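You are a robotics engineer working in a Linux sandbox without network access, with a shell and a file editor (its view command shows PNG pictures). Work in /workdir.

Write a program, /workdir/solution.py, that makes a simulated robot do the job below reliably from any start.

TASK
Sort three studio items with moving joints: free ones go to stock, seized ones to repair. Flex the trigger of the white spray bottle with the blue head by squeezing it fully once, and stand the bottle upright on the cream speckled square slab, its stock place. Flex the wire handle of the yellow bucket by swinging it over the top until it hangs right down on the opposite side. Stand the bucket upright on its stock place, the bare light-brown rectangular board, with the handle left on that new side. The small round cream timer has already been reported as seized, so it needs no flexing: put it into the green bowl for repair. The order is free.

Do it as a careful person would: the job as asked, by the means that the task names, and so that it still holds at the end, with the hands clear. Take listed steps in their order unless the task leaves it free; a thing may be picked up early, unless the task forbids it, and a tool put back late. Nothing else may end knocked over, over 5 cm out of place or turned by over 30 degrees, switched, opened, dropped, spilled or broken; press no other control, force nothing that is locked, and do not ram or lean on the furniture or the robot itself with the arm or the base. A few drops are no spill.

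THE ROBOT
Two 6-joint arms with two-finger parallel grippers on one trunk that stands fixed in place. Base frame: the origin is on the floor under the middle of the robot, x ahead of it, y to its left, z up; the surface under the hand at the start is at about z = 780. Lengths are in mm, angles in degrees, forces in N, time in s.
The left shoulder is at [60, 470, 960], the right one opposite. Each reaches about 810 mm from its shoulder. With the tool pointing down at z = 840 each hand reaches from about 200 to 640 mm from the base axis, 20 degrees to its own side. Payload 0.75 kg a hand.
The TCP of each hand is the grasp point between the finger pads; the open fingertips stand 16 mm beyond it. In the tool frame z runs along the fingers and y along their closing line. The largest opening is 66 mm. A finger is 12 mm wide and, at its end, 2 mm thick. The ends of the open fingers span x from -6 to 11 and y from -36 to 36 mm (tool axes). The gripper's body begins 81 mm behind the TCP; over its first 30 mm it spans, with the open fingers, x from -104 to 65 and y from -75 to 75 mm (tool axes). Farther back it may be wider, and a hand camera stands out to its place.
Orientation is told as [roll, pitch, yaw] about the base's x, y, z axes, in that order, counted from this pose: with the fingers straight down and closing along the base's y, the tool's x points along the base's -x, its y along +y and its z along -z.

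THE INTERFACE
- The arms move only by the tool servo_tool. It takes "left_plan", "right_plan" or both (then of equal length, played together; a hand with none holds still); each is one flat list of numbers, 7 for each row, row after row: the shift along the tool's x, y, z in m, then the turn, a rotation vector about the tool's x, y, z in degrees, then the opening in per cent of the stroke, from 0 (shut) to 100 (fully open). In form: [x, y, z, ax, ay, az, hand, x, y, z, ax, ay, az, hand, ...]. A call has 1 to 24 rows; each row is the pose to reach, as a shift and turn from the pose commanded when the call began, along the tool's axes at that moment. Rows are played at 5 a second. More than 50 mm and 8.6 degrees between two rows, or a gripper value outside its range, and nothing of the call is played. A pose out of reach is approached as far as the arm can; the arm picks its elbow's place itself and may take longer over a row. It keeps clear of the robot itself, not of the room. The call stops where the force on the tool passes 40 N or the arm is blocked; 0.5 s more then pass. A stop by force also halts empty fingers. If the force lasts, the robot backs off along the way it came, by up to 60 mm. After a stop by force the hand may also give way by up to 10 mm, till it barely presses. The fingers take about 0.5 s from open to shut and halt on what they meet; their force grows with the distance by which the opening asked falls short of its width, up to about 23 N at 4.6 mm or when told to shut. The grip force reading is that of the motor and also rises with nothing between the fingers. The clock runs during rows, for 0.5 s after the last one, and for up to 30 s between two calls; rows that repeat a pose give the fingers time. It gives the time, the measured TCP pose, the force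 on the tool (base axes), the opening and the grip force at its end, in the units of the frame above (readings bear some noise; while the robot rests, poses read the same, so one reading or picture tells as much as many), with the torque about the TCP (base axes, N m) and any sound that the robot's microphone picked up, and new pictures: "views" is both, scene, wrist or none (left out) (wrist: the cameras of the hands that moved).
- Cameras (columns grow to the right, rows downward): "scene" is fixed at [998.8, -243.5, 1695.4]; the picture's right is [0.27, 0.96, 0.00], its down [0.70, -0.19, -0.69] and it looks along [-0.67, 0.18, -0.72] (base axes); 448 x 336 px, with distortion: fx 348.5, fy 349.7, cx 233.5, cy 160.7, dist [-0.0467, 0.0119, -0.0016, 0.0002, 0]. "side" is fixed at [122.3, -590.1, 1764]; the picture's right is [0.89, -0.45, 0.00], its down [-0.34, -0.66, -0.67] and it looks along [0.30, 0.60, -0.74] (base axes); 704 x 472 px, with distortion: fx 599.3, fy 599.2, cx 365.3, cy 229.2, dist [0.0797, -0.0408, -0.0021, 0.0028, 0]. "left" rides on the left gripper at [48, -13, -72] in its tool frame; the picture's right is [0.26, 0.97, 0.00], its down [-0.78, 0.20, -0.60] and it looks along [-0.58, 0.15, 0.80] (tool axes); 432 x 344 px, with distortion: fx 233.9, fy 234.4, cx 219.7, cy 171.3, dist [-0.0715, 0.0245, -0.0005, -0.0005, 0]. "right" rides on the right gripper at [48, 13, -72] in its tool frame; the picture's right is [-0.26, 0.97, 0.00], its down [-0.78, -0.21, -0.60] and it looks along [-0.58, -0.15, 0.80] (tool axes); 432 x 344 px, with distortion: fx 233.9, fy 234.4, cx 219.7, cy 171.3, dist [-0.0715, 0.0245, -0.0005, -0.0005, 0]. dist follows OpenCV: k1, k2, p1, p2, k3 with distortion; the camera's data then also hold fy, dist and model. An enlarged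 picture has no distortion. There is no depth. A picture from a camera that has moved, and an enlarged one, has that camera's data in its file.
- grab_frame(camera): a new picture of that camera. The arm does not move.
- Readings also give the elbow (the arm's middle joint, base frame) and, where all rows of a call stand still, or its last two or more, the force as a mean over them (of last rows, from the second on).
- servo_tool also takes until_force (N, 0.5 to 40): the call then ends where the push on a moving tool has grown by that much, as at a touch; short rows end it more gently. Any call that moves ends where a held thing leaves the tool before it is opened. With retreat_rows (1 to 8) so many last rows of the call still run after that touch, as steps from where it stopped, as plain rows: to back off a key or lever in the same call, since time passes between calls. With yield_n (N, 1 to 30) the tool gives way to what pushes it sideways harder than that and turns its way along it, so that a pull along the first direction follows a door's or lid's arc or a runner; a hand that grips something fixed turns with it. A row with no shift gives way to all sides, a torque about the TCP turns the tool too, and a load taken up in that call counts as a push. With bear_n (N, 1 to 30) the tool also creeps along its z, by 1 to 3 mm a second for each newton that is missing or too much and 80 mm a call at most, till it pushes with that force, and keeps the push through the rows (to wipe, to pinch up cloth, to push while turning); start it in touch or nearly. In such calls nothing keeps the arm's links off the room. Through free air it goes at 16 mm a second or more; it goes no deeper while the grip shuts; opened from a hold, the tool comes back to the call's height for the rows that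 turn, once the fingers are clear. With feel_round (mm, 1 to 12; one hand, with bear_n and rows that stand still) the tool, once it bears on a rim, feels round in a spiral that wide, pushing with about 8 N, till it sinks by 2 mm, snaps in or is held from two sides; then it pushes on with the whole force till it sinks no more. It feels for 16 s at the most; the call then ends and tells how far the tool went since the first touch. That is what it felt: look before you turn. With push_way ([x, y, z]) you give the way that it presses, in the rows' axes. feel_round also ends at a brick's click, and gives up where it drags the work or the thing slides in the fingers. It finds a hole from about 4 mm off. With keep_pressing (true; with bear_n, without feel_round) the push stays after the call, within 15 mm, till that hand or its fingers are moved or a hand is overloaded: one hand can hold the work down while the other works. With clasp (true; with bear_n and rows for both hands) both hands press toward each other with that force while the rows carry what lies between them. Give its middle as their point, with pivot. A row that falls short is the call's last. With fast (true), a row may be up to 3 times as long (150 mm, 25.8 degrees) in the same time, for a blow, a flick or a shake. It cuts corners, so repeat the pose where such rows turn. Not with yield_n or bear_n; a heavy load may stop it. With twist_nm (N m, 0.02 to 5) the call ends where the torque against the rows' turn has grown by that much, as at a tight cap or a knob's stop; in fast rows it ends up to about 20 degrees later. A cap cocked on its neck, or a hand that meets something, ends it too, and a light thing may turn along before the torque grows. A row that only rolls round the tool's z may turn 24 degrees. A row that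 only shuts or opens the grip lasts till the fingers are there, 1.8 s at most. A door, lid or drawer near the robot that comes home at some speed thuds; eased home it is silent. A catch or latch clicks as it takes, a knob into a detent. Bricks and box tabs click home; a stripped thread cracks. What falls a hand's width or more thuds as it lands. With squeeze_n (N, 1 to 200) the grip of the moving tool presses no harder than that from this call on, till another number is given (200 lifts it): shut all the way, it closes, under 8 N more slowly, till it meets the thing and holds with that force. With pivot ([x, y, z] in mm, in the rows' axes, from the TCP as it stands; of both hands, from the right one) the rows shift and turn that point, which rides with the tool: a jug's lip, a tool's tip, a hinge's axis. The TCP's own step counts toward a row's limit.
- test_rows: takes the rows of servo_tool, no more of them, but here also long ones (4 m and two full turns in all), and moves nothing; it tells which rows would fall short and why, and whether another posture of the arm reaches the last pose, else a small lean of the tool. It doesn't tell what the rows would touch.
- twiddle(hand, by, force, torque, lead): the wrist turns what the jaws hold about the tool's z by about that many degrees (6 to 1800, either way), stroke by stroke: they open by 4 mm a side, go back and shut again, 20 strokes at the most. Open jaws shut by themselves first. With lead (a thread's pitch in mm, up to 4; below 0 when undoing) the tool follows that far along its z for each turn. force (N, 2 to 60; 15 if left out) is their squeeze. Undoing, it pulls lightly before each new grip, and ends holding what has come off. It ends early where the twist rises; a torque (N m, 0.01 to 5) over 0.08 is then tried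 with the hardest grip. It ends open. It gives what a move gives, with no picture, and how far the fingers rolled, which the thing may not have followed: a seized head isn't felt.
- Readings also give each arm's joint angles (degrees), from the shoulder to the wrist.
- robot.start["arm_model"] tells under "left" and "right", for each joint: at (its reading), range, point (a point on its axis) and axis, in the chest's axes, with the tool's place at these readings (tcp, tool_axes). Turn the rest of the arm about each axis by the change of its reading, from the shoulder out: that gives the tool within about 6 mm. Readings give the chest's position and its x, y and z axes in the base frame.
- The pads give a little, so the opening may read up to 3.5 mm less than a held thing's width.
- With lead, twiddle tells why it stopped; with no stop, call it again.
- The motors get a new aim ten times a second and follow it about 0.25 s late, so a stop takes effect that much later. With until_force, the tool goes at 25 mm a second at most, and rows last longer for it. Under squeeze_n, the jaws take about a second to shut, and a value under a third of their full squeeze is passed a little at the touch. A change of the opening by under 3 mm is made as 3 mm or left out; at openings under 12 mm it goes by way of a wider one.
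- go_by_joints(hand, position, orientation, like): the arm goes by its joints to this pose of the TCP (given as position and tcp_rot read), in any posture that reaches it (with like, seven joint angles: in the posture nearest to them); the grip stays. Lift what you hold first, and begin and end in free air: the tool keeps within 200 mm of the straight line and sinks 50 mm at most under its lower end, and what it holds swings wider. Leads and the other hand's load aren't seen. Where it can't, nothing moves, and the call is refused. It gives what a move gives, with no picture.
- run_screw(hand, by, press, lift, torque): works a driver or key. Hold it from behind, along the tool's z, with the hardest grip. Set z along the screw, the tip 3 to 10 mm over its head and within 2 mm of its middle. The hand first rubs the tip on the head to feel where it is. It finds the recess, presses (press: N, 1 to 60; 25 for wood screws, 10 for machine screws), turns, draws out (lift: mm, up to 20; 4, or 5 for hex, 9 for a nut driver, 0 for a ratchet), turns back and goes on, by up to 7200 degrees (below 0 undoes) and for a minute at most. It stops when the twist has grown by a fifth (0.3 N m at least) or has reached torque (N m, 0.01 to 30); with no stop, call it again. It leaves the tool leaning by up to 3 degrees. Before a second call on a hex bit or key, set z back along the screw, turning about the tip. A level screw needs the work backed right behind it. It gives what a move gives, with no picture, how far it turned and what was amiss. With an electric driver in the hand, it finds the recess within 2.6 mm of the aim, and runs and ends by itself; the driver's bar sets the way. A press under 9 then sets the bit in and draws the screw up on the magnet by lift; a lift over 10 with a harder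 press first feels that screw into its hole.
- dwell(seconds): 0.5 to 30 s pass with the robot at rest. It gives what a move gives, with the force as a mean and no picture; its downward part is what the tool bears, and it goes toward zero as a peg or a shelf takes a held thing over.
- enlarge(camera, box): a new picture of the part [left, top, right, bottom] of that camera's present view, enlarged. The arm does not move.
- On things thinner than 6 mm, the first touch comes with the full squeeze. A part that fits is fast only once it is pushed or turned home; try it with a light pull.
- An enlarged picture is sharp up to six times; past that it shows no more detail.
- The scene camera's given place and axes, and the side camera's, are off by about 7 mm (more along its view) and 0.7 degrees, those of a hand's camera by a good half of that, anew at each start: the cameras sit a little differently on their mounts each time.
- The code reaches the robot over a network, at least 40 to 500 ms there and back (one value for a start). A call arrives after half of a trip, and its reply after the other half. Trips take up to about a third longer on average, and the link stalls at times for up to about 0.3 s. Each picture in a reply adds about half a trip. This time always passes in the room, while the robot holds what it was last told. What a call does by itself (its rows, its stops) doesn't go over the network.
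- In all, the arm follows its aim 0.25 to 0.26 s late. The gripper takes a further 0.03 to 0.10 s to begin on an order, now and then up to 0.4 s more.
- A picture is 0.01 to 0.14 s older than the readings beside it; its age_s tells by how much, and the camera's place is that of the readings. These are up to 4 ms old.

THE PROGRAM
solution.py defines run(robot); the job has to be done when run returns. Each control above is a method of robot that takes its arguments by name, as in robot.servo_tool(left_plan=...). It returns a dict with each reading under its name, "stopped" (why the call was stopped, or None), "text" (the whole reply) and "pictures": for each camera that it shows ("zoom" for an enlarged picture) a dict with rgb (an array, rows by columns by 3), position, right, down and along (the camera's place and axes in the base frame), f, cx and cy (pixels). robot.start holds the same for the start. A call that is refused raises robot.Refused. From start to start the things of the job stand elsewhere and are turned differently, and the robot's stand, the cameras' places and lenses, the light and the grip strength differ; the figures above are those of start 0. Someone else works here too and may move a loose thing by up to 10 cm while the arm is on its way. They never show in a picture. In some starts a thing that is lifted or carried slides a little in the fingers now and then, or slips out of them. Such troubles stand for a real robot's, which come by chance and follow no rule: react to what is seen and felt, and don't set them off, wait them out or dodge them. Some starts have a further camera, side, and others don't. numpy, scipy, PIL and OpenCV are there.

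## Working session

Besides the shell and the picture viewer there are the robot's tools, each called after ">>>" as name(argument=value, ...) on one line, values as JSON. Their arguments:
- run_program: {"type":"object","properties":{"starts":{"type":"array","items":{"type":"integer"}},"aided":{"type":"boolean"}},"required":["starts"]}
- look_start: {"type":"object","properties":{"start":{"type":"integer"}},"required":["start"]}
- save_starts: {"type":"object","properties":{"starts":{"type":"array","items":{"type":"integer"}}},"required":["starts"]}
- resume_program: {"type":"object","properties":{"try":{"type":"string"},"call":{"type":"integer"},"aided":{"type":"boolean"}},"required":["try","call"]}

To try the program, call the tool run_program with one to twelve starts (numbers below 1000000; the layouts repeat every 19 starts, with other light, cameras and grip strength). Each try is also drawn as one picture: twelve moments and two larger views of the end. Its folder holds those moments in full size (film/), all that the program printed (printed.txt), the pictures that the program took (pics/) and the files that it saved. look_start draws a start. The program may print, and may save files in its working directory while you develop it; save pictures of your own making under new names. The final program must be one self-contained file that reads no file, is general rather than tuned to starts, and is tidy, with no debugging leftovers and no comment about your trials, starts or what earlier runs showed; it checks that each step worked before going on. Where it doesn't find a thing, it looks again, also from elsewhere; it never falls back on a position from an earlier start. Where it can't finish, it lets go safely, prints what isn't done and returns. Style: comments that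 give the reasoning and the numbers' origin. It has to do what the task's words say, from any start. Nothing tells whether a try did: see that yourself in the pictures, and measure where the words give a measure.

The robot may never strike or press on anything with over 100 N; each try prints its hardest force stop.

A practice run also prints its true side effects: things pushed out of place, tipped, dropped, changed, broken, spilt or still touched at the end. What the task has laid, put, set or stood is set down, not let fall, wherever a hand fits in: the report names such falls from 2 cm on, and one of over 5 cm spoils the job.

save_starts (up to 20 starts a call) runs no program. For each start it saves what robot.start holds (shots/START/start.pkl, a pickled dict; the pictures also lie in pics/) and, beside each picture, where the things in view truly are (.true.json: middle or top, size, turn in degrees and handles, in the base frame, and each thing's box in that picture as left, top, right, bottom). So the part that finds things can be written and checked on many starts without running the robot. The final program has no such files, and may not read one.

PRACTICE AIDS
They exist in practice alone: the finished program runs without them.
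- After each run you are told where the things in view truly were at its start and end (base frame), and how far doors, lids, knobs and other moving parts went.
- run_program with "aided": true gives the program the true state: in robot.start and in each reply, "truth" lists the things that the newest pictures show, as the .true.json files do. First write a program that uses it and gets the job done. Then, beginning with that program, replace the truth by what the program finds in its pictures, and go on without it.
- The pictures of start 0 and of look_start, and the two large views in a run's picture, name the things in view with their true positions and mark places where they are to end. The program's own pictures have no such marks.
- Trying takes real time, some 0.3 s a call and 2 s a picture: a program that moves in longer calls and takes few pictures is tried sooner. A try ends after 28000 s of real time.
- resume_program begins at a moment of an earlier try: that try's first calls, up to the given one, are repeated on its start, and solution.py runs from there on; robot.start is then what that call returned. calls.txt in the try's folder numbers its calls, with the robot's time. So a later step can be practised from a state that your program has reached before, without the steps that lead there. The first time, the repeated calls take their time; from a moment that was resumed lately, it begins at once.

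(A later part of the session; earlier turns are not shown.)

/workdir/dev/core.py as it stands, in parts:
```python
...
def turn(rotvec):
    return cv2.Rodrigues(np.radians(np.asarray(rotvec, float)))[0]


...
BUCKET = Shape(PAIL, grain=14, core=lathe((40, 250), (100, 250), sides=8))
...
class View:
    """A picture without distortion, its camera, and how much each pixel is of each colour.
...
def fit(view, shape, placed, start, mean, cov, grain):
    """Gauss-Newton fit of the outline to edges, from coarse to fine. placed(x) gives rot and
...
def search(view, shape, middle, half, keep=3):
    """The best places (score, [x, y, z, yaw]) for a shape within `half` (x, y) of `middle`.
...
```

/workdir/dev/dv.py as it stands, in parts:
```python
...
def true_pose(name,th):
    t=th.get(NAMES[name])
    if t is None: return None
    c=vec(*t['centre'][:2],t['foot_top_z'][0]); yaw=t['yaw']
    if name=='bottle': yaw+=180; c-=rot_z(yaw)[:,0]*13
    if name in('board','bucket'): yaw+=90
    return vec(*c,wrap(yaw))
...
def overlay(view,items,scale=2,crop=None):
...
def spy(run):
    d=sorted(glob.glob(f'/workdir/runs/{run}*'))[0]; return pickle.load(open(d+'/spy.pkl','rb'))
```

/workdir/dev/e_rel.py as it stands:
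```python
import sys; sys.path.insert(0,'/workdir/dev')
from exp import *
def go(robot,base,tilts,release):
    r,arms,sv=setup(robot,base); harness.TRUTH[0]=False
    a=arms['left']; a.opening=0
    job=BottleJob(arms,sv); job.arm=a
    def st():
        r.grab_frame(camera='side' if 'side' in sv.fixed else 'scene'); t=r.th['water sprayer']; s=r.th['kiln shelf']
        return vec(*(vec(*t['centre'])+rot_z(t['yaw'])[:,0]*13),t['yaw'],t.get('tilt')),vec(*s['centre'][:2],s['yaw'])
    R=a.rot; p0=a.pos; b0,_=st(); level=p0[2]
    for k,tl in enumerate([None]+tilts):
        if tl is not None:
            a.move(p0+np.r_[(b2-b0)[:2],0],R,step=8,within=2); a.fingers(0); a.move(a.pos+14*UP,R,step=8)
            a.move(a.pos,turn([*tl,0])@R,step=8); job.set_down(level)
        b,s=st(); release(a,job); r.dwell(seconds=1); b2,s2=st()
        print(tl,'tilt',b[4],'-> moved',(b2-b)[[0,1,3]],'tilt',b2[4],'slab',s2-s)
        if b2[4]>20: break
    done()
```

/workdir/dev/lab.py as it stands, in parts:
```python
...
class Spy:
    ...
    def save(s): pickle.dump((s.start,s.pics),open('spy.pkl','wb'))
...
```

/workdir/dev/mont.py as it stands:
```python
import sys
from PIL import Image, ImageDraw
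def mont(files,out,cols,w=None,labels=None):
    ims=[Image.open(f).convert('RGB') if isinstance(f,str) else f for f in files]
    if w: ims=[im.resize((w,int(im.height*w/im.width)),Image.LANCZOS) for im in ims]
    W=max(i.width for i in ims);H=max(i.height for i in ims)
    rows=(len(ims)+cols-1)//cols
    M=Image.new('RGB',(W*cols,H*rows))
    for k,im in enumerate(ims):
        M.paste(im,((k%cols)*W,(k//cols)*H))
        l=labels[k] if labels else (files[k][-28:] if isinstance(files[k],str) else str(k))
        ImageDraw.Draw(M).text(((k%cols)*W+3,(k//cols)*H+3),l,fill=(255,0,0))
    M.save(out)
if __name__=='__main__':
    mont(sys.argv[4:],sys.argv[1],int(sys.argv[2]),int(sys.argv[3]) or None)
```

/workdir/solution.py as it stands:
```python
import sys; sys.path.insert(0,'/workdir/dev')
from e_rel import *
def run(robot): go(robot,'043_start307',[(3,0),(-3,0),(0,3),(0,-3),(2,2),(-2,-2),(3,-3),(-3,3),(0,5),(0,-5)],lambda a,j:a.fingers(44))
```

```bash
cd /workdir/dev; cat parts/72_timer.py parts/74_bottle.py parts/90_run.py
```

```text
# ----------------------------------------------------------------------------------------
# The timer: taken from above by its body, below the seized dial
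# ----------------------------------------------------------------------------------------

TIMER_GRIP = 36.0  # TCP over its foot: the fingertips then close 20 mm above that
OVER_BOWL = TIMER_GRIP + BOWL_HEIGHT + 36  # clears the rim even if it slides to the fingertips


def from_above(*points):
    return [(vec(*point), aim(0, 90)) for point in points]


class TimerJob(Job):
    title = "timer into the bowl"
    # The camera looks ahead of the fingers, so the first looks are taken from behind.
    approach = from_above((-70, 0, 220), (-30, 0, 145), (0, 0, 105), (0, 0, 86))
    entry = from_above((0, 0, 66), (0, 0, TIMER_GRIP))
    delivery = from_above((12, 0, OVER_BOWL), (0, 0, OVER_BOWL - 10), (0, 0, TIMER_GRIP + BOWL_FLOOR))

    def heading_at(self, arm, name, stations, obstacles, spare):
        """The thing's pose with a turn that suits the gripper, and the first posture."""
        place = self.survey.place(name)
        for twist in (0, 25, -25, 50, -50, 80, -80):
            pose = np.r_[place[:3], heading(place[:3] - SHOULDER[arm.hand]) + twist]
            path = postures_for(arm.hand, placed_at(pose, stations), spare, obstacles)
            if path:
                return pose, path[0]
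        return None

    def plan(self):
        for spare, arm in itertools.product(SPARES, self.arms_by_distance(self.survey.place("timer"))):
            pick = self.heading_at(arm, "timer", self.approach + self.entry,
                                   self.survey.obstacles(but="timer"), spare)
            drop = self.heading_at(arm, "bowl", self.delivery[:2], self.survey.obstacles(), spare)
            if pick and drop:
                return arm, *pick, drop[0]
        raise Trouble("no arm reaches both timer and bowl")

    def attempt(self):
        self.survey.confirm("bowl")
        self.survey.find("timer")
        if norm(self.survey.way("timer", "bowl")) < BOWL_RADIUS - TIMER_RADIUS:
            return
        arm, timer, posture, bowl = self.plan()
        self.set_out(arm, posture)
        track = Track(TIMER, timer)
        self.watch(track, "timer", 60)
        # The timer is only 4 mm narrower than the open fingers.
        self.close_in(track, "timer", self.approach[1:], 1.0)
        arm.move(*track.to_hand(*self.entry[0]), step=8, within=1.2)
        self.watch(track, "timer", 8)
        arm.move(*track.to_hand(*self.entry[1]), step=8)
        self.pick_up("timer", 2 * TIMER_RADIUS, OVER_BOWL - TIMER_GRIP)
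        goal = self.deliver(track, bowl[3])
        self.let_go(STROKE)
        self.check(goal)
        self.withdraw()

    def deliver(self, timer, yaw):
        held = (TIMER, TOOL_DOWN, vec(0, 0, TIMER_GRIP))
        for _ in range(3):
            bowl = Track(BOWL, np.r_[timer.pos + self.survey.way("timer", "bowl"), yaw])
            bowl.x[4:] = timer.x[4:]
            self.carry(*bowl.to_hand(*self.delivery[0]))
            seen = bowl.update(self.arm.look(held), 36)
            if seen:
                self.carry(*bowl.to_hand(*self.delivery[1]))
            # The timer hides most of the bowl now; failing a last look, the fixed cameras vouch.
            if (seen and bowl.update(self.arm.look(held), 12)) or (self.survey.confirm("bowl") and seen):
                self.carry(*bowl.to_hand(*self.delivery[1]))
                self.set_down(bowl.to_hand(*self.delivery[2])[0][2])
                return bowl
        raise Trouble("the hand camera does not find the bowl")

    def check(self, bowl):
        self.arm.move(*bowl.to_hand(*from_above((0, 0, OVER_BOWL))[0]), step=12)
        self.arm.move(*bowl.to_hand(*self.approach[0]))
        timer = Track(TIMER, bowl.x[:4] + (0, 0, BOWL_FLOOR, 0))
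        timer.x[4:] = bowl.x[4:]
        view = self.arm.look()
        if not (bowl.update(view, 30) and timer.update(view, 30)
                and norm((timer.pos - bowl.pos)[:2]) < BOWL_RADIUS - TIMER_RADIUS):
            raise Trouble("the timer is not seen in the bowl")
        self.survey.seen.pop("timer")


# ----------------------------------------------------------------------------------------
# The spray bottle: squeezed from the side where it stands, then carried by its neck
# ----------------------------------------------------------------------------------------

NECK_HEIGHT, NECK_WIDTH, NECK_OPENING = 146.0, 30.0, 44.0
# From the collar's back to the trigger is 64 mm at rest and about 52 mm at its stop.
SQUEEZED_GAP = (46.0, 55.0)
# Of its foot over the table. That clears the slab; and should it slip, the table catches it
# before its head comes down on the sloping fingers, 30 mm under it, which would tip it.
BOTTLE_LIFT = 26.0


def from_side(azimuth, x, steps):
    """Stations for (distance of the fingertips from the point x, height) pairs. The slight
    dip keeps the wrist up; the camera is underneath and sees head and trigger from below."""
    rot = aim(azimuth, 6)
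    return [(vec(x, 0, z) - (16 + away) * rot[:, 2] * (1, 1, 0), rot) for away, z in steps]


def squeeze_stations(azimuth, height=163.5):
    """One finger passes behind the collar, the other before the trigger: high up, where they
    have 4 mm of play. Then they sink, to press the trigger with a longer lever; under 161 mm
    its slanting end would wedge the bottle fast between the open fingers."""
    return (from_side(azimuth, 14.7, [(110, 178), (60, 174), (30, 173), (16, 172.5), (7, 172.5), (-10, 171.5)])
            + from_side(azimuth, 16.2, [(-10, height)]))


def neck_stations(azimuth):
    return from_side(azimuth, 0, [(110, 165), (60, 152), (24, NECK_HEIGHT), (-12, NECK_HEIGHT)])


def grip_in(view, eye, station):
    """The station at which the fingers hold the bottle that they took at `station`, for it may
    slide down and tip about their closing line; None if it isn't made out."""
    point, rot = station

    def placed(x):
        axes = eye.rot.T @ turn(x[3:]) @ rot.T
        return axes, eye.rot.T @ (x[:3] - eye.pos) - axes @ point

    found, moves = [], np.mgrid[-8:35:1.0, -1:2, -12:13:1.5].reshape(3, -1).T
    for tilt in range(-12, 25, 4):
        score = sweep(view, HELD_BOTTLE, *placed(vec(0, 0, 0, 0, tilt, 0)), moves @ eye.rot, 1.5)
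        x, _, support = fit(view, HELD_BOTTLE, placed, np.r_[moves[np.argmax(score)], 0, tilt, 0],
                            np.zeros(6), np.diag([15, 2, 8, 6, 12, 3]) ** 2, 3)
        found.append((score.max() + support, x))
    quality, x = max(found, key=lambda item: item[0])
    rot = rot @ turn([0, *x[4:]]).T  # its turn about its own axis doesn't matter
    return (point - rot @ x[:3], rot) if quality > 0.7 else None


class BottleJob(Job):
    title = "spray bottle flexed and on the slab"
    flexed, squeezes = False, 0

    def squeeze_plan(self, pose):
        obstacles = self.survey.obstacles(but="bottle")
        for spare, arm, azimuth in itertools.product(SPARES[:2], self.arms_by_distance(pose),
                                                     (-88, 88, -82, 82, -94, 94)):
            path = postures_for(arm.hand, placed_at(pose, squeeze_stations(azimuth)), spare, obstacles)
            if path:
                return arm, azimuth, path[0]
        return None

    def carry_plans(self, pose, goal):
        """Ways to take the bottle by its neck, from any side but the trigger's, to a point."""
        obstacles = self.survey.obstacles(but="bottle")
        if room_around(np.linspace(pose[:3], goal, 12), obstacles) < 45:
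            return
        for spare, arm, azimuth in itertools.product(SPARES[:2], self.arms_by_distance(goal),
                                                     (-88, 88, -100, 100, -65, 65, -35, 35, 0)):
            stations = neck_stations(azimuth)
            pick = placed_at(pose, stations)
            if not postures_for(arm.hand, pick, spare, obstacles):
                continue
            for twist in (0, 20, -20, 40, -40, 60, -60):
                end = np.r_[goal, pose[3] + twist]
                way = [placed_at(p, stations)[-1] for p in between(pose, end)]
                path = postures_for(arm.hand, pick + way + placed_at(end, stations[::-1]), spare, obstacles)
                if path:
                    yield arm, azimuth, path[0], end

    def relay_plan(self, pose, will_do):
        """A carry to a place on the bare board from where the next step can be done."""
        self.survey.confirm("board")
        board = self.survey.place("board")
        for x, y in ((40, 60), (0, 0), (-40, 60), (40, -60), (-40, -60)):
            spot = board[:3] + rot_z(wrap(2 * board[3]) / 2) @ (x, y, BOARD_TOP)
            for plan in itertools.islice(self.carry_plans(pose, spot), 12):
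                if will_do(plan[-1]):
                    return plan
        raise Trouble("no arm can get at the bottle")

    def attempt(self):
        for _ in range(5):
            self.survey.confirm("slab")
            slab = self.survey.place("slab")[:3] + SLAB_TOP * UP
            pose = self.survey.find("bottle")
            if norm(self.survey.way("bottle", "slab")) < 90:
                pose = self.survey.find("bottle", SLAB_TOP)
            # Its foot is 34 mm in radius and the slab 90 mm: this leaves 20 mm to the edge.
            if self.flexed and norm(self.survey.way("bottle", "slab")) < 36:
                return
            if not self.flexed:
                plan = self.squeeze_plan(pose)
                if plan:
                    self.squeeze(pose, *plan)
                else:
                    self.move(pose, "board", *self.relay_plan(pose, self.squeeze_plan))
            else:
                def to_slab(start):
                    return next(self.carry_plans(start, slab), None)
                plan = to_slab(pose)
                if plan:
                    self.move(pose, "slab", *plan)
                else:
                    self.move(pose, "board", *self.relay_plan(pose, to_slab))
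            self.withdraw()
        raise Trouble("the bottle is not on the slab")

    def squeeze(self, pose, arm, azimuth, posture):
        stations = squeeze_stations(azimuth, 163.5 - 2.5 * min(self.squeezes, 2))
        self.set_out(arm, posture)
        track = Track(BOTTLE, pose)
        self.watch(track, "bottle", 54)
        self.close_in(track, "bottle", stations[1:-2], 1.0)
        for station in stations[-2:]:
            arm.move(*track.to_hand(*station), step=4, within=1.5)
        # The trigger's spring yields 0.3 mm for each newton; at its stop only the pads give,
        # by a tenth of a millimetre at most.
        self.squeezes += 1
        arm.fingers(0, squeeze=15)
        gap, force = arm.gap, arm.grip
        arm.fingers(0)
        self.flexed = (SQUEEZED_GAP[0] < arm.gap < SQUEEZED_GAP[1]
                       and gap - arm.gap < max(1.0, 0.2 * (arm.grip - force)))
        self.let_go(STROKE)
        self.back_out(track, azimuth)
        if not self.flexed:
            raise Trouble("the trigger did not go to its stop")

    def back_out(self, track, azimuth):
        """The fingers rise to where they are free, and leave only if the bottle stays behind.
        It may lean on one of them now, so they go by where it stood before the squeeze."""
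        arm, stood = self.arm, track.x
        for height in (173.5, 175, 172):
            places = []
            for station in from_side(azimuth, 14.0, [(-10, height), (10, height)]):
                track.x = stood
                arm.move(*track.to_hand(*station), step=4, within=1.5)
                track.cov = track.cov + np.diag([3, 3, 2, 1, 0, 0, 0]) ** 2
                track.update(arm.look(), 24)
                places.append(track.pos)
            if norm(places[1] - places[0]) < 11:
                return
        raise Trouble("the bottle clings to the fingers")

    def move(self, pose, onto, arm, azimuth, posture, end):
        stations = neck_stations(azimuth)
        self.set_out(arm, posture, NECK_OPENING)
        track = Track(BOTTLE, pose)
        self.watch(track, "bottle", 54)
        self.close_in(track, "bottle", stations[1:-1], 2.0)
        arm.move(*track.to_hand(*stations[-1]), step=8, within=2)
        start, lift = track.x[:4].copy(), BOTTLE_LIFT - (pose[2] - TABLE_Z)
        self.pick_up("bottle", NECK_WIDTH, lift)
        track.x[2] += lift
        grip = self.keep_upright(track, start, stations[-1], stations[-1])
        beside = (end[:3] - self.survey.place(onto)[:3]) * (1, 1, 0)
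        for _ in range(3):  # the goal may be moved while the bottle is on its way
            goal = start + np.r_[self.survey.way("bottle", onto) + beside + lift * UP, end[3] - pose[3]]
            for stop in between(track.x[:4], goal, int(norm((goal - track.x[:4])[:2]) / 90) + 2)[1:]:
                track.x[:4] = stop
                self.carry(*track.to_hand(*grip))
                grip = self.keep_upright(track, start, stations[-1], grip)
            if self.survey.confirm(onto):
                break
        self.set_down(track.to_hand(*grip)[0][2] - lift + end[2] - pose[2])
        self.let_go(NECK_OPENING)
        self.survey.seen["bottle"] = {"hand": end}

    def keep_upright(self, track, start, station, grip):
        """If the bottle has shifted in the fingers (by more than a picture errs), the hand brings
        it back upright and to its height. Returns the grip as it then is."""
        arm = self.arm
        for _ in range(3):
            seen = grip_in(arm.look(), arm.eye, station)
            if seen is None or (norm(seen[0] - grip[0]) < 5 and norm(rotvec_of(seen[1] @ grip[1].T)) < 3):
                break
            grip = seen
            self.origin = (*track.to_hand(*grip, start), arm.gap, self.origin[3])
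            self.carry(*track.to_hand(*grip), step=6)
        return grip


# ----------------------------------------------------------------------------------------


def see_through(job, robot):
    """Tries a job until it is done. Returns whether it is."""
    for _ in range(6):
        try:
            job.attempt()
            return True
        except (Trouble, robot.Refused) as trouble:
            print(f"{job.title}: {trouble}; looking again")
        for _ in range(3):
            try:
                job.recover()
                break
            except (Trouble, robot.Refused) as trouble:
                print(f"{job.title}: {trouble}")
    return False


def run(robot):
    arms = {hand: Arm(robot, hand) for hand in ("left", "right")}
    survey = Survey(robot, arms)
    for name in THINGS:
        try:
            survey.find(name)
        except Trouble as trouble:
            print(trouble)
    # The bucket comes last: on the board it would stand in the way to the other two.
    for kind in (TimerJob, BottleJob, BucketJob):
        print("done:" if see_through(kind(arms, survey), robot) else "NOT done:", kind.title)
```

```bash
cd /workdir/dev; cat parts/76_bucket.py; cat harness.py stub.py dv.py t_p.py ed.py
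```

```text
# ----------------------------------------------------------------------------------------
# The bucket: its handle is raised in the loose fork of the fingers, pinched at the top for
# the carry, and let down on the other side once the bucket stands on the board. Where the
# handle is out of reach, or is to stay as it hangs, the bucket is carried by its rim.
# ----------------------------------------------------------------------------------------

ROLLER_WIDTH, FORK_OPENING = 18.0, 30.0  # the width reads less behind the fingertips
RIM_WIDTH = 6.5
CARRY_HEIGHT = 32.0  # clears the board when the arm sags by 20 mm more; a slip falls little
FORK_DEPTH = 14.0  # how far the fingertips reach past the roller's axis
# Leaning along the roller gives the arm reach; more than this brings the camera to the wire.
TOP_SLANT = 46.0
SLANTS = (-15, -35, -55, 15, 35, 50)  # at the start; those below 0 give the camera its best view


def fork(swing, tilt, slant, depth=FORK_DEPTH, along=0.0, ahead=0.0):
    """A station with a finger on either side of the roller. The fingers point at the hinge,
    as for a swing of `tilt`, but lean by `slant` along the roller. `along` shifts them along
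    it and `ahead` the way it swings. The middle of a pad lies 4 mm off the TCP."""
    tangent, axis, radial = rot_y(tilt).T
    cos, sin = np.cos(np.radians(slant)), np.sin(np.radians(slant))
    z = sin * axis - cos * radial
    rot = np.stack([np.cross(z, tangent), -tangent, z], 1)
    return roller_at(swing) + along * axis + ahead * tangent + rot @ (-4.15, 0, depth / cos - 16), rot


def lookout(side, face, slant):
    """A station that shows the roller against the bucket's yellow. The handle hangs at `side`
    (-1 or 1) or stands up (0); `face` is the side from which the hand comes."""
    return fork(side * HANDLE_STOP, face * 60, slant, -125 * np.cos(np.radians(slant)))


def entering(side, face, slant):
    """Rows (the arguments of fork) that get the roller between the open fingers: those from
    which the bucket is watched, and the rest."""
    if not side:
        return [(0, face * 65, slant, depth) for depth in (-58, -25, -14, -1)], [(0, face * 65, slant)]
    # A hanging handle is too near the wall for the fork. One fingertip lifts it past the rim,
    # toward the roller's end, where the wall curves away and leaves 5 mm more room.
    stop, level, end = side * HANDLE_STOP, side * 90, -28 * np.sign(slant)
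    looks = [(stop, level, slant, depth, end, -15 * side) for depth in (-58, -25, -14, -1)]
    lift = [(side * swing, level, slant, -1, end, -23 * side) for swing in np.linspace(91, 72, 10)]
    return looks, lift + [(side * 68, side * 80, slant, FORK_DEPTH, end / 2, -23 * side),
                          (side * 60, side * 65, slant, FORK_DEPTH, 0, -5 * side)]


def raising(side, face, slant, tilt):
    """Rows of (swing, tilt, slant) up to the top."""
    return np.linspace((side * 60, face * 65, slant), (0, tilt, TOP_SLANT), 19)[1:]


def lowering(side, tilt):
    """Rows of (swing, tilt, slant) down to where the lower finger nears the rim."""
    return np.linspace((0, tilt, TOP_SLANT), (side * 65, side * 58, TOP_SLANT), 19)[1:]


def leaving(side):
    """The lower finger sinks on while it slides out from under the roller."""
    return np.linspace((side * 66, side * 59, TOP_SLANT, 12), (side * 78, side * 66, TOP_SLANT, -30), 10)


def forks(*runs):
    return [fork(*row) for rows in runs for row in rows]


def at_rim(roll):
    """Stations for pinching the rim at -x from above, along the wall, which leans by 6.7 degrees."""
    return [(vec(-102 - 0.117 * z, 0, z), aim(0, 83.3, roll)) for z in (380, 330, 295, 236)]


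def match_handle(view, placed, pose, side):
    """(score, yaw, swing) of the roller's best match, within 60 degrees of the pose's turn."""
    found, moves = [(0, 0, 0)], np.mgrid[-9:10:3, 0:1, -9:10:3].reshape(3, -1).T.astype(float)
    for yaw, swing in itertools.product(pose[3] + np.arange(-60, 61, 3),
                                        [side * HANDLE_STOP] if side else (-8, -4, 0, 4, 8)):
        rot, shift = placed(np.r_[pose[:3], yaw, pose[4:]])
        roller = shift + rot @ roller_at(swing)
        if side * rot[:, 0] @ roller <= 0:  # else it is behind the bucket
            found.append((sweep(view, ROLLER, rot, roller, moves @ rot.T, 3).max(), yaw, swing))
    return max(found)


class HandleTrack(Track):
    """The bucket while its handle moves with the fingers. The wrist turns by 100 degrees and
    more meanwhile, and the readings' error changes by more than the fork is deep."""

    def follow(self, view, swing, along=4):
        """Refines the track by the roller, which tells nothing along its swing, and the rim."""
        self.drift(view)
        seen = self.seen_by(view)

        def placed(x):
            rot, shift = seen(x[:7])
            return rot @ rot_y(x[7]), shift + rot @ roller_at(x[7])

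        mean, found = np.r_[self.x, swing], []
        rot, shift = placed(mean)
        moves = np.mgrid[-12:12.1:1.2, 0:1, -12:12.1:1.2].reshape(3, -1).T
        for y in range(-along, along + 1, 4):
            if (shift + rot @ (0, y, 0))[2] > 60:  # any nearer, and its end would be at the lens
                score = sweep(view, ROLLER, rot, shift + rot @ (0, y, 0), moves @ rot.T, 1.3)
                score -= 0.005 * abs(moves[:, 2]) + 0.002 * abs(y)
                found.append((score.max(), *moves[np.argmax(score)] + (0, y, 0)))
        score, ahead, y, out = max(found, default=(0, 0, 0, 0))
        start = mean + np.r_[rot_z(self.yaw) @ rot_y(swing) @ (0, y, out), 0, 0, 0, 0,
                             np.degrees(ahead / HANDLE_RADIUS)]
        x, cov, self.support = fit(view, ROLLER, placed, start, mean, block_diag(self.cov, 30**2), 1.5)
        if score + self.support > 0.85:
            self.x, self.cov = x[:7], cov[:7, :7]
        x, cov, support = fit(view, BUCKET, seen, self.x, self.x, self.cov, 6)
        if support > 0.25:
            self.x, self.cov = x, cov


class BucketJob(Job):
    title = "bucket handle swung over and bucket on the board"
    # The bucket's turn is told so that its handle started on side -1 and is to end on side 1.
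    yaw, side = None, -1
    # The two places known to be free for it, and their heights; "spot" is where it first stood.
    levels = {"board": BOARD_TOP, "spot": 0.0}

    def attempt(self):
        survey = self.survey
        for _ in range(5):
            survey.confirm("board")
            survey.find("bucket")
            survey.seen.setdefault("spot", survey.seen["bucket"])
            if norm(survey.way("bucket", "board")) < 100:
                survey.find("bucket", BOARD_TOP)
            swing = self.find_handle()
            if self.side == 1 and self.on_board():
                return self.withdraw()
            pose = np.r_[survey.place("bucket")[:3], self.yaw]
            plan = self.side != 1 and self.swing_plan(pose)
            if plan:
                self.swing_over(swing, *plan)
            else:
                self.carry_by_rim(*self.rim_plan(pose))
            self.withdraw()
        raise Trouble("the bucket is not in the middle of the board")

    def on_board(self):
        """Its foot is 102 mm in radius; the board reaches 120 and 140 mm from its middle."""
        off = self.survey.way("bucket", "board") @ rot_z(self.survey.place("board")[3])
        return abs(off[0]) < 16 and abs(off[1]) < 26

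    def stood_on(self, goal, yaw):
        return np.r_[self.survey.place(goal)[:2], TABLE_Z + self.levels[goal], yaw]

    def find_handle(self):
        """Looks where the handle is likeliest, then elsewhere. Returns its swing."""
        if self.yaw is None:
            places = [(-1, yaw) for yaw in (0, 80, -80, 180)]
        else:
            places = [(side, self.yaw) for side in sorted((1, -1, 0), key=lambda side: side != self.side)]
        for side, yaw in places:
            for view, pose, placed in self.views_of_handle(side, yaw):
                score, seen_yaw, swing = match_handle(view, placed, pose, side)
                if score > 0.62:  # the roller scores 0.7 and more, chance fits up to 0.6
                    self.yaw, self.side = seen_yaw, side
                    self.survey.raised = None if side else seen_yaw
                    return swing
        if self.side == -1:
            self.yaw = None
        raise Trouble("the bucket's handle is not to be seen")

    def views_of_handle(self, side, yaw):
        """Pictures that would show the handle at `side`, with the bucket's pose in each."""
        if side == 1:  # it hangs away from the robot, where the hands see it badly
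            for zoom, pose in self.survey.close_ups(BUCKET, "bucket"):
                yield zoom, np.r_[pose[:3], yaw], standing(zoom)
        place = self.survey.place("bucket")[:3]
        for slant, arm, sign, face in itertools.product(
                SLANTS, self.arms_by_distance(place), (1, -1), [side] if side else (-1, 1)):
            station = lookout(sign * side, sign * face, slant)
            pose = placed_at(np.r_[place, yaw + 90 - 90 * sign], [station])
            path = postures_for(arm.hand, pose, SPARES[1], self.survey.obstacles())
            if path:
                self.set_out(arm, path[0])
                track, view = Track(BUCKET, np.r_[place, yaw]), arm.look()
                if not track.update(view, 60):
                    raise Trouble("the bucket is no longer where it was")
                yield view, np.r_[track.pos, yaw, track.x[4:]], Track.seen_by(view)
                return

    def swing_plan(self, pose):
        """An arm, the fork's leans, and where to let the handle down, or None. With sign -1
        all stations are taken in the bucket's frame turned half round. The board's far side
        is at the end of the arm's reach, so the bucket is turned a little on the way."""
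        obstacles = self.survey.obstacles(but="bucket")
        for goal, spare, arm, sign, slant, tilt in itertools.product(
                self.levels, SPARES, self.arms_by_distance(pose), (1, -1), SLANTS, (-35, 35)):
            side, start = sign * self.side, pose + (0, 0, 0, 90 - 90 * sign)
            face = side or np.sign(tilt)
            looks, lift = entering(side, face, slant)
            top = [fork(0, tilt, TOP_SLANT)]
            up = placed_at(start, [lookout(side, face, slant)]
                           + forks(looks, lift[::3], raising(side, face, slant, tilt)[::3]) + top)
            postures = postures_for(arm.hand, up, spare, obstacles)
            if not postures:
                continue
            down, options = top + forks(lowering(sign, tilt)[::3], leaving(sign)[::3]), []
            for twist in range(-60, 61, 5):
                end = self.stood_on(goal, start[3] + twist)
                way = [placed_at(p + (0, 0, CARRY_HEIGHT, 0), top)[0] for p in between(start, end)]
                path = postures_for(arm.hand, way + placed_at(end, down), spare, obstacles)
                if path and postures_for(arm.hand, up + way, spare, obstacles):
                    # Wanted: the elbow well bent, and then the least turn.
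                    options.append((min(60, *(q[2] for q in path)) - 0.1 * abs(twist), twist))
            if options:
                return arm, postures[0], start, sign, slant, tilt, goal, max(options)[1]
        return None

    def rim_plan(self, pose):
        """A carry to the board or, with the handle still to be swung, to where that can be
        done. The pinch is on the half of the rim that is free of the wire."""
        obstacles = self.survey.obstacles(but="bucket")
        for spare, goal, twist in itertools.product(SPARES[1:], ["board"] if self.side == 1 else self.levels,
                                                    (0, -25, 25, -50, 50, -80, 80)):
            for arm, aside, roll in itertools.product(self.arms_by_distance(pose),
                                                      (0, 30, -30, 55, -55), (90, -90)):
                start = pose + (0, 0, 0, aside + 180 * (self.side == -1))
                end, stations = self.stood_on(goal, start[3] + twist), at_rim(roll)
                way = [placed_at(p + (0, 0, CARRY_HEIGHT, 0), stations)[-1] for p in between(start, end)]
                path = postures_for(arm.hand, placed_at(start, stations) + way
                                    + placed_at(end, stations[:1:-1]), spare, obstacles)
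                if path:
                    if self.side == 1 or self.swing_plan(self.stood_on(goal, pose[3] + twist)):
                        return arm, path[0], start, stations, goal, twist
                    break
        raise Trouble("no arm can take the bucket to the board")

    def swing_over(self, swing, arm, posture, start, sign, slant, tilt, goal, twist):
        side = sign * self.side
        face = side or np.sign(tilt)
        self.set_out(arm, posture)
        track = HandleTrack(bucket_with_handle(sign * swing), start)
        self.watch(track, "bucket", 54)
        looks, lift = entering(side, face, slant)
        self.close_in(track, "bucket", forks(looks[:-1]), 1.2)
        arm.move(*track.to_hand(*fork(*looks[-1])), step=6, within=1.2)
        self.watch(track, "bucket", 8)
        self.side = 0
        self.yaw = self.survey.raised = track.yaw + 90 - 90 * sign
        self.turn_handle(track, lift[:-2], 5)
        self.turn_handle(track, lift[-2:], 1)
        arm.fingers(FORK_OPENING)
        self.turn_handle(track, raising(side, face, slant, tilt), 2)
        top = fork(0, tilt, TOP_SLANT)
        for _ in range(2):
            arm.move(*track.to_hand(*top), step=6, within=2)
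            track.follow(arm.look(), 0)
        self.stand_on(goal, twist, track, top, "handle")
        self.let_go(FORK_OPENING)
        track.cov = track.cov + np.diag([12, 12, 3, 2, 0, 0, 0]) ** 2
        track.follow(arm.look(), 0, along=32)
        self.turn_handle(track, lowering(sign, tilt), 2)
        self.guide(track, leaving(sign))
        self.side = 1
        arm.move(arm.pos - 40 * arm.rot[:, 2], arm.rot)

    def guide(self, track, rows):
        path = [self.arm.q]
        for station in forks(rows):
            goal = self.arm.joints_for(*track.to_hand(*station), path[-1])
            way = norm(forward(self.arm.hand, goal)[0] - forward(self.arm.hand, path[-1])[0])
            path += list(np.linspace(path[-1], goal, int(way / 9) + 2)[1:])
        self.arm.follow(path[1:])

    def turn_handle(self, track, rows, every):
        for first in range(0, len(rows), every):
            part = rows[first:first + every]
            self.guide(track, part)
            track.follow(self.arm.look(), part[-1][0])

    def carry_by_rim(self, arm, posture, start, stations, goal, twist):
        self.set_out(arm, posture)
        track = Track(BUCKET, start)
        self.watch(track, "bucket", 54)
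        self.close_in(track, "bucket", stations[1:-1], 3.0)
        self.stand_on(goal, twist, track, stations[-1], "rim")
        self.let_go(STROKE)

    def stand_on(self, goal, twist, track, grip, part):
        """Pinches handle or rim at the station `grip`, and stands the bucket on the goal."""
        arm, survey = self.arm, self.survey
        survey.confirm("board")
        under = survey.place("bucket")[2] - TABLE_Z
        arm.move(*track.to_hand(*grip), step=8, within=2)
        if part == "handle":
            self.pick_up(part, ROLLER_WIDTH, CARRY_HEIGHT - under)
        else:  # held by one side, it sags by 5 degrees: the hand lifts more, and tips back
            self.pick_up(part, RIM_WIDTH, CARRY_HEIGHT - under + 12)
            grip = (grip[0], rot_y(-5) @ grip[1])
            self.carry(arm.pos, track.to_hand(*grip)[1], step=5)
        track.x[:4] += np.r_[survey.way("bucket", goal) + (self.levels[goal] - under) * UP, twist]
        self.yaw += twist / 2  # the best guess, should it slip out on the way
        pos, rot = track.to_hand(*grip)
        self.carry(np.r_[pos[:2], arm.pos[2]], rot, step=11)
        self.yaw += twist / 2
        if survey.raised is not None:
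            survey.raised = self.yaw
        survey.seen["bucket"] = {"hand": self.stood_on(goal, self.yaw)}
        self.hang_plumb(goal, track, grip, rot_z(track.yaw)[:, 1] * (part == "handle"))
        self.set_down(track.to_hand(*grip)[0][2])

    def hang_plumb(self, goal, track, grip, hinge):
        """The pads hold the bucket at whatever lean the hand has taken on, and 5 degrees put
        the foot 35 mm aside. So the hand is set right by what the fixed cameras see."""
        arm = self.arm
        for _ in range(3):
            arm.robot.dwell(seconds=1.5)  # the bucket stops swinging
            self.survey.confirm("board")
            seen = self.survey.hanging(BUCKET, goal, CARRY_HEIGHT)
            if seen is None:
                return
            off, lean = seen
            lean -= (lean @ hinge) * hinge  # about the hinge it hangs freely
            off += np.cross(np.radians(lean), rot_z(track.yaw) @ grip[0]) * (1, 1, 0)
            if norm(off) < 6 and norm(lean) < 1.5:
                return
            track.x[:3] -= off
            track.x[4:] += lean
            pos, rot = track.to_hand(*grip)
            self.carry(np.r_[pos[:2], arm.pos[2]], rot, step=6)


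"dev wrapper: logs what core does, with truth when aided"
import sys,os,traceback; sys.path.insert(0,'/workdir/dev')
import core
from dv import *
class Spy:
    def __init__(s,robot):
        s._r=robot; s.start=robot.start; s.Refused=robot.Refused; s.th={t['name']:t for t in robot.start.get('truth',[]) or []}; s.last=robot.start; s.n=0; s.time=robot.start['time']; s.pics=[]; s.prev={}
    def __getattr__(s,name):
        f=getattr(s._r,name)
        def call(**kw):
            o=f(**kw); s.n+=1
            for t in o.get('truth',[]) or []: s.th[t['name']]=t
            if 'time' in o and 'left_position' in o: s.last=o
            if 'time' in o: s.time=o['time']
            if o.get('pictures'): s.pics.append((s.n,name,kw if name!='servo_tool' else {},o['pictures'],dict(s.th))); s.changes()
            if o.get('stopped'): log('STOP',o['stopped'][:110])
            if o.get('sound'): log('SOUND',o['sound'])
            return o
        return call
    def changes(s):
        for k,n in list(NAMES.items())+[('handle','reclaim bucket handle'),('trigger','trigger of the water sprayer')]:
            t=s.th.get(n)
            if t is None: continue
            v=vec(t['now']) if k in('handle','trigger') else vec(*t['centre'],t['yaw'],t.get('tilt',0))
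            if k in s.prev and np.abs(v-s.prev[k]).max()>1.5: log('  TRUE',k,v); s.prev[k]=v
            s.prev.setdefault(k,v)
S=[None]; F=[None]; V=[]
def log(*a): print('%d %.0fs'%(S[0].n,S[0].time),*a,file=F[0],flush=True)
def wrapm(cls,name,after):
    f=getattr(cls,name)
    def g(self,*a,**k):
        r=f(self,*a,**k)
        try: after(self,r,*a,**k)
        except Exception as e: log('LOGERR',name,repr(e))
        return r
    setattr(cls,name,g)
def name_of(shape): return next((k for k,v in THINGS.items() if v is shape),'bucket+h')
def upd(t,r,view,reach):
    log('  track',name_of(t.shape),r,t.x,'sup %.2f'%t.support); overlay(view,[(t.shape,Track.seen_by(view)(t.x))],1).save('v%03d.jpg'%S[0].n)
wrapm(Track,'update',upd)
def sighted(s,r,cam,shape,*a):
    T=true_pose(name_of(shape),S[0].th)
    log('  sight',cam,name_of(shape),'%.2f'%r[0],r[1],'' if T is None or r[1] is None else 'err %s'%(r[1]-T)[:2])
wrapm(Survey,'sight',sighted)
def st(a): return 'p %s q %s gap %.1f grip %.1f F %s'%(a.pos,a.q.round(),a.gap,a.grip,a.force)
def fing(a,r,*x,**k):
    log('fingers',a.hand,x,k,st(a))
    if S[0].th and TRUTH[0]: S[0].grab_frame(camera=a.hand)
TRUTH=[True]
wrapm(Arm,'fingers',fing)
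wrapm(Arm,'travel',lambda a,r,*x,**k:log('travel',a.hand,st(a)))
def sd(j,r,level,*a):
    log('set_down level %.1f'%level,st(j.arm))
    if S[0].th: S[0].grab_frame(camera='scene')
wrapm(Job,'set_down',sd)
wrapm(Survey,'confirm',lambda s,r,n:log('confirm',n,r))
def pk(j,r,*a):
    log('picked',a,st(j.arm))
    if S[0].th: S[0].grab_frame(camera='scene')
wrapm(Job,'pick_up',pk)
wrapm(Job,'close_in',lambda j,r,track,name,stations,*a:log('close_in',name,'err',rot_z(-track.yaw)@(j.arm.pos-track.to_hand(*stations[-1])[0])))
wrapm(core,'match_handle',lambda v,r,placed,pose,side:(log('match_handle',side,pose[3],np.array(r).round(2).tolist()),overlay(v,[(bucket_with_handle(r[2]),placed(np.r_[pose[:3],r[1],pose[4:]]))],1).save('v%03d.jpg'%S[0].n)))
wrapm(BucketJob,'swing_plan',lambda j,r,*a:log('plan',r and (r[0].hand,r[2:])))
wrapm(BucketJob,'rim_plan',lambda j,r,*a:log('rim_plan',r[0].hand,r[1:3],r[4:]))
_fit=core.fit; _sw=core.sweep; last={}
def fit2(view,shape,placed,start,mean,*a):
    r=_fit(view,shape,placed,start,mean,*a); last[shape]=(placed(r[0]),r[0],r[2],np.array(mean))
    return r
def sw2(view,shape,*a):
    r=_sw(view,shape,*a)
    if shape is ROLLER: last['m']=max(last.get('m',0),r.max())
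    return r
core.fit=fit2; core.sweep=sw2
def fol(t,r,view,swing,**k):
    R,B=last[ROLLER],last[BUCKET]; d=(rot_z(t.yaw)@rot_y(swing)).T@(R[1]-R[3])[:3]
    log('  follow %.0f: roller %.2f+%.2f d %s sw %.1f rim %.2f d %s -> %s'%(swing,last.pop('m',0),R[2],d[1:],R[1][7],B[2],(B[1]-B[3])[:3],t.x))
    overlay(view,[(ROLLER,R[0]),(BUCKET,B[0])],1).save('v%03d.jpg'%S[0].n)
wrapm(HandleTrack,'follow',fol)
wrapm(Survey,'hanging',lambda s,r,*a:log('hanging',None if r is None else r.ravel()))
def _print(*a): log('PRINT',*a); print(*a)
core.print=_print
def run(robot):
    S[0]=Spy(robot); F[0]=open('log.txt','w')
    try: core.run(S[0])
    except Exception: log(traceback.format_exc()); print(traceback.format_exc()[-400:])
    finally: pickle.dump((robot.start,S[0].pics),open('spy.pkl','wb'))
def gi(view,r,eye,station): log('  grip',None if r is None else '%s %s'%(r[0]-station[0],rotvec_of(station[1].T@r[1])))
wrapm(core,'grip_in',gi)
import sys; sys.path.insert(0,'/workdir/dev')
from harness import run
from core import *
import json,pickle,glob,time
from PIL import Image
from mont import mont
np.set_printoptions(precision=1,suppress=True,linewidth=170)
NAMES={'timer':'kitchen timer','bowl':'scrap bowl','slab':'kiln shelf','board':'spare board','bottle':'water sprayer','bucket':'reclaim bucket'}
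SHAPES={'timer':TIMER,'bowl':BOWL,'slab':SLAB,'board':BOARD,'bottle':BOTTLE,'bucket':BUCKET}
def true_pose(name,th):
    t=th.get(NAMES[name])
    if t is None: return None
    c=vec(*t['centre'][:2],t['foot_top_z'][0]); yaw=t['yaw']
    if name=='bottle': yaw+=180; c-=rot_z(yaw)[:,0]*13
    if name in('board','bucket'): yaw+=90
    return vec(*c,wrap(yaw))
def start(i):
    s=pickle.load(open(f'/workdir/shots/{i}/start.pkl','rb')); th={}
    for f in glob.glob(f'/workdir/shots/{i}/pics/*.true.json'):
        for t in json.load(open(f))['things']: th[t['name']]=t
    return s,th
def loadpic(path):
    p=json.load(open(path.replace('.png','.json'))); p['rgb']=np.array(Image.open(path).convert('RGB')); return p
def overlay(view,items,scale=2,crop=None):
    im=cv2.resize(view.rgb.clip(0,255).astype(np.uint8),None,fx=scale,fy=scale,interpolation=cv2.INTER_CUBIC); allp=[]
    for shape,(rot,shift) in items:
        pts,n,names=outline(view,shape,rot,shift,200*len(shape.parts)**.5); uv=view.pixels(pts@rot.T+shift); allp.append(uv)
        for u in uv:
            if np.abs(u).max()<3000: cv2.circle(im,tuple(int(round(scale*(v+.5)-.5)) for v in u),1,(255,0,0),-1)
    im=Image.fromarray(im)
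    if crop:
        uv=np.concatenate(allp); ins=np.all((uv>0)&(uv<view.size),1); uv=uv[ins] if ins.sum()>3 else np.array([[0,0],view.size]); c=(uv.min(0)+uv.max(0))/2*scale; h=max(np.ptp(uv,axis=0).max()*scale*.6,40); im=im.crop(tuple(int(v) for v in(c[0]-h,c[1]-h,c[0]+h,c[1]+h))).resize((crop,crop))
    return im
def rot_of(rpy): return Rotation.from_euler('xyz',rpy,degrees=True).as_matrix()@TOOL_DOWN
def eye_of(s,hand): return Eye(s['pictures'][hand],vec(*s[hand+'_position']),rot_of(s[hand+'_tcp_rot']),66)
def spy(run):
    d=sorted(glob.glob(f'/workdir/runs/{run}*'))[0]; return pickle.load(open(d+'/spy.pkl','rb'))
from dv import *
import sys,os
# t_p.py cols width run:call[:cam] ...
fs=[]
for a in sys.argv[3:]:
    run,call,*cam=a.split(':'); s,p=spy(run); x=min(p,key=lambda x:abs(x[0]-int(call))); k=list(x[3])[0]
    f=f'/tmp/{run[-6:]}_{x[0]}_{k}.png'; Image.fromarray(x[3][k]['rgb']).save(f); fs.append(f)
os.system(f'python3 /workdir/dev/mont.py /workdir/dev/m.png {sys.argv[1]} {sys.argv[2]} '+' '.join(fs))
def sub(f,a,b):
    f='/workdir/dev/parts/'+f if '/' not in f else f
    s=open(f).read(); assert s.count(a)==1,(f,a,s.count(a)); open(f,'w').write(s.replace(a,b))
def cut(f,a,b,new):
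    "replace from the start of a up to the start of b"
    f='/workdir/dev/parts/'+f if '/' not in f else f
    s=open(f).read(); assert s.count(a)==1,(f,a,s.count(a)); i=s.index(a); j=s.index(b,i+1) if b else len(s); open(f,'w').write(s[:i]+new+s[j:])
```

```bash
cd /workdir; cp dev/stub.py solution.py; ls runs | tail -12; grep -n -A40 "picked ('handle'" runs/043_start316/log.txt | cut -c1-200 | head -120
```

```text
040_start316
041_start307
042_start318
043_start305
043_start307
043_start314
043_start316
043_start318
043_start320
044_start314
045_start314
046_start307
141:229 318s picked ('handle', 18.0, np.float64(31.297627198685632)) p [ 430.8 -239.  1202.4] q [ 15.  -7.  87.  45.  67. -96.] gap 17.1 grip 23.3 F [-12.9  -2.1 -13.9]
142-230 318s   TRUE bucket [ 429. -236.  944.  -86.    2.]
143-238 334s   TRUE bucket [ 340.   41.  955. -104.    4.]
144-245 334s   sight scene board 0.57 [338.8  11.2 781.4   0.2] err [-11.2  -8.8]
145-249 334s   sight side board 0.28 [357.7  70.3 781.4  -0. ] err [ 7.7 50.3]
146-249 334s confirm board True
147-253 334s hanging None
148-255 350s STOP stopped in row 16 (right hand): the force on the tool changed by as much as was asked; the commanded pose now 
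149-256 352s set_down level 1178.6 p [ 344.3   19.4 1173.8] q [ 65.   9.  74. -22.  44. -12.] gap 16.5 grip 23.2 F [2.6 5.2 1.5]
150-257 352s   TRUE bucket [ 338.   38.  927. -104.    4.]
151-258 354s fingers right (30.0,) {} p [ 344.4   19.4 1174.4] q [ 65.   9.  74. -22.  44. -12.] gap 30.6 grip 0.2 F [-1.5 -2.5 -4.2]
152-259 354s   TRUE bucket [ 341.   40.  919. -105.    0.]
153-260 354s   follow 0: roller 0.56+0.75 d [16.3 -9.2] sw -2.6 rim 0.64 d [-0.1  0.  -0. ] -> [354.8  30.4 778.  -21.6  -0.7  -4.2  -4.1]
154-262 358s   TRUE handle [-15.8]
155-262 358s   follow 7: roller 0.70+0.79 d [ 3.1 -1.1] sw 12.7 rim 0.70 d [-0.5  0.2  0.2] -> [353.2  34.3 777.3 -20.8  -0.5  -4.2  -4.2]
156-264 360s   TRUE handle [-21.2]
157-264 360s   follow 14: roller 0.71+0.82 d [1.3 0.3] sw 17.5 rim 0.78 d [ 0. -0.  0.] -> [353.3  35.6 777.7 -20.5  -0.4  -4.5  -4. ]
158-266 363s   TRUE handle [-28.9]
159-266 363s   follow 22: roller 0.71+0.81 d [ 1.5 -0. ] sw 24.8 rim 0.75 d [-0.8  0.3  0.4] -> [351.9  37.7 778.6 -20.   -0.3  -4.8  -4.2]
160-268 365s   TRUE handle [-35.5]
161-268 365s   follow 29: roller 0.67+0.84 d [0.7 0.3] sw 31.3 rim 0.77 d [-0.6  0.3  0.3] -> [351.6  38.6 779.3 -19.8  -0.3  -4.2  -4.5]
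162-270 368s   TRUE handle [-42.9]
163-270 368s   follow 36: roller 0.65+0.80 d [ 0.6 -0.6] sw 38.6 rim 0.72 d [-0.7  0.3  0.6] -> [350.4  39.7 779.7 -19.6  -0.   -3.6  -4.9]
164-272 370s   TRUE bucket [ 337.   41.  919. -105.    0.]
165-272 370s   TRUE handle [-53.6]
166-272 370s   follow 43: roller 0.65+0.81 d [-0.2 -3.7] sw 49.0 rim 0.73 d [-0.6  0.3  0.7] -> [346.   41.2 779.1 -19.5   0.1  -3.1  -5.2]
167-274 373s   TRUE bucket [ 331.   42.  919. -105.    0.]
168-274 373s   TRUE handle [-57.5]
169-274 373s   follow 51: roller 0.75+0.83 d [-0.2 -4. ] sw 51.3 rim 0.65 d [-1.2  0.4  1.6] -> [341.9  42.4 778.1 -19.7   0.1  -2.9  -5.7]
170-276 375s   TRUE handle [-65.8]
171-276 375s   follow 58: roller 0.72+0.81 d [ 0.1 -1.1] sw 60.1 rim 0.58 d [-1.5  0.6  2.9] -> [339.2  43.6 781.1 -19.6  -0.2  -2.9  -5.9]
172-278 378s   TRUE handle [-71.6]
173-278 378s   follow 65: roller 0.68+0.80 d [0.1 0.3] sw 66.7 rim 0.56 d [-1.2  0.4  3. ] -> [338.3  43.9 784.1 -19.6  -0.3  -3.1  -6.1]
174-281 388s travel right p [ 298.7 -469.2 1153.7] q [ -1. -20.  92.   1. 108.  -0.] gap 30.3 grip 0.0 F [11.5 -0.2  7.3]
175-282 388s   TRUE bucket [ 333.   41.  919. -106.    0.]
176-282 388s   TRUE handle [-93.]
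177-283 388s confirm board True
178-287 388s   sight scene bucket 0.69 [313.   27.4 780.3  10.4] err [-20.  -13.6]
179-289 388s   sight side bucket 0.86 [344.8  51.2 781.5   8.8] err [11.8 10.2]
180-291 388s   sight scene bucket 0.74 [316.8  29.3 787.7  -3. ] err [-16.2 -11.7]
181-293 388s   sight side bucket 0.90 [341.   47.  787.9  -0.8] err [8. 6.]
```

```bash
cd /workdir/dev; cat > t_hang.py <<'E'
from dv import *
import sys
s,p=spy('043_start316')
tints={c:View(pic).tint for c,pic in s['pictures'].items()}
for x in p:
    if 240<x[0]<255: print(x[0],x[1],x[2],list(x[3]))
ims=[]
for call,cam,pose in((251,'side',None),(253,'scene',None)):
    x=[x for x in p if x[0]==call][0]; z=View(x[3]['zoom'],tints[cam])
    T=true_pose('board',x[4]); print('board true',T, x[4]['reclaim bucket'])
    pose=T+(0,0,32,0)
    r=search(z,BUCKET,pose,(60,60)); print(r)
    xx=np.r_[r[0][1][:3],0,0]
    placed=lambda x:(z.rot.T @ turn([*x[3:], 0]), z.rot.T @ (x[:3] - z.pos))
    for _ in range(3):
        xx,_,sup=fit(z,BUCKET,placed,xx,np.r_[pose[:3],0,0],np.diag([40,40,2,4,4])**2,BUCKET.grain); print(xx,sup)
    ims.append(overlay(z,[(BUCKET,placed(xx))],1))
for i,im in enumerate(ims): im.save(f'/tmp/h{i}.png')
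E
python3 t_hang.py; python3 mont.py m.png 2 640 /tmp/h0.png /tmp/h1.png; grep -n "board\|hanging" ../runs/043_start316/log.txt | head -12
```

```text
241 enlarge {'camera': 'scene', 'box': [154, 136, 289, 271]} ['zoom']
242 grab_frame {'camera': 'scene'} ['scene']
243 enlarge {'camera': 'scene', 'box': [152, 137, 288, 273]} ['zoom']
244 enlarge {'camera': 'scene', 'box': [153, 136, 271, 254]} ['zoom']
245 enlarge {'camera': 'scene', 'box': [132, 133, 263, 263]} ['zoom']
246 grab_frame {'camera': 'side'} ['side']
247 enlarge {'camera': 'side', 'box': [185, 254, 401, 469]} ['zoom']
248 enlarge {'camera': 'side', 'box': [185, 227, 454, 472]} ['zoom']
249 enlarge {'camera': 'side', 'box': [202, 189, 464, 452]} ['zoom']
250 grab_frame {'camera': 'side'} ['side']
251 enlarge {'camera': 'side', 'box': [218, 112, 498, 392]} ['zoom']
252 grab_frame {'camera': 'scene'} ['scene']
253 enlarge {'camera': 'scene', 'box': [146, 87, 296, 237]} ['zoom']
board true [350.  20. 780.   0.] {'name': 'reclaim bucket', 'centre': [340.0, 41.0, 956.0], 'size': [280.0, 276.0, 265.0], 'yaw': -104.0, 'tilt': 4, 'foot_top_z': [814.0, 1099.0]}
[(np.float64(0.7103379368782043), array([360.,  58., 812.,   0.]))]
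[353.9  61.5 812.6   1.9   0.2] 0.5355534256756572
[353.7  61.5 812.7   1.8   0.3] 0.5430813503989426
[353.9  61.7 812.7   2.    0.2] 0.5390272792011407
board true [350.  20. 780.   0.] {'name': 'reclaim bucket', 'centre': [340.0, 41.0, 956.0], 'size': [280.0, 276.0, 265.0], 'yaw': -104.0, 'tilt': 4, 'foot_top_z': [814.0, 1099.0]}
[(np.float64(0.7958770990371704), array([304.,  16., 812.,   0.]))]
[318.4  33.5 812.4   2.8   0.4] 0.45243676430516677
[318.5  33.9 812.4   2.9   0.3] 0.46529276722395996
[318.2  33.2 812.5   2.5   0.7] 0.44995046966112806
11:26 0s   sight scene board 0.55 [334.5   8.7 780.5   0. ] err [-15.5 -11.3]
12:29 0s   sight side board 0.70 [358.   25.4 782.3  -0.1] err [8.  5.4]
93:168 233s confirm board True
99:176 254s plan ('right', (array([ 430.3, -244.6,  780.7,   -6. ]), 1, -15, -35, 'board', -20))
138:224 309s confirm board True
144:245 334s   sight scene board 0.57 [338.8  11.2 781.4   0.2] err [-11.2  -8.8]
145:249 334s   sight side board 0.28 [357.7  70.3 781.4  -0. ] err [ 7.7 50.3]
146:249 334s confirm board True
147:253 334s hanging None
177:283 388s confirm board True
184:297 388s rim_plan left (array([ 74.8,  13.9,  50.6,  -6.2, 112. , -33.3]), array([328.9,  38.1, 787.8, -15.5])) ('board', 0)
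191:309 412s confirm board True
```

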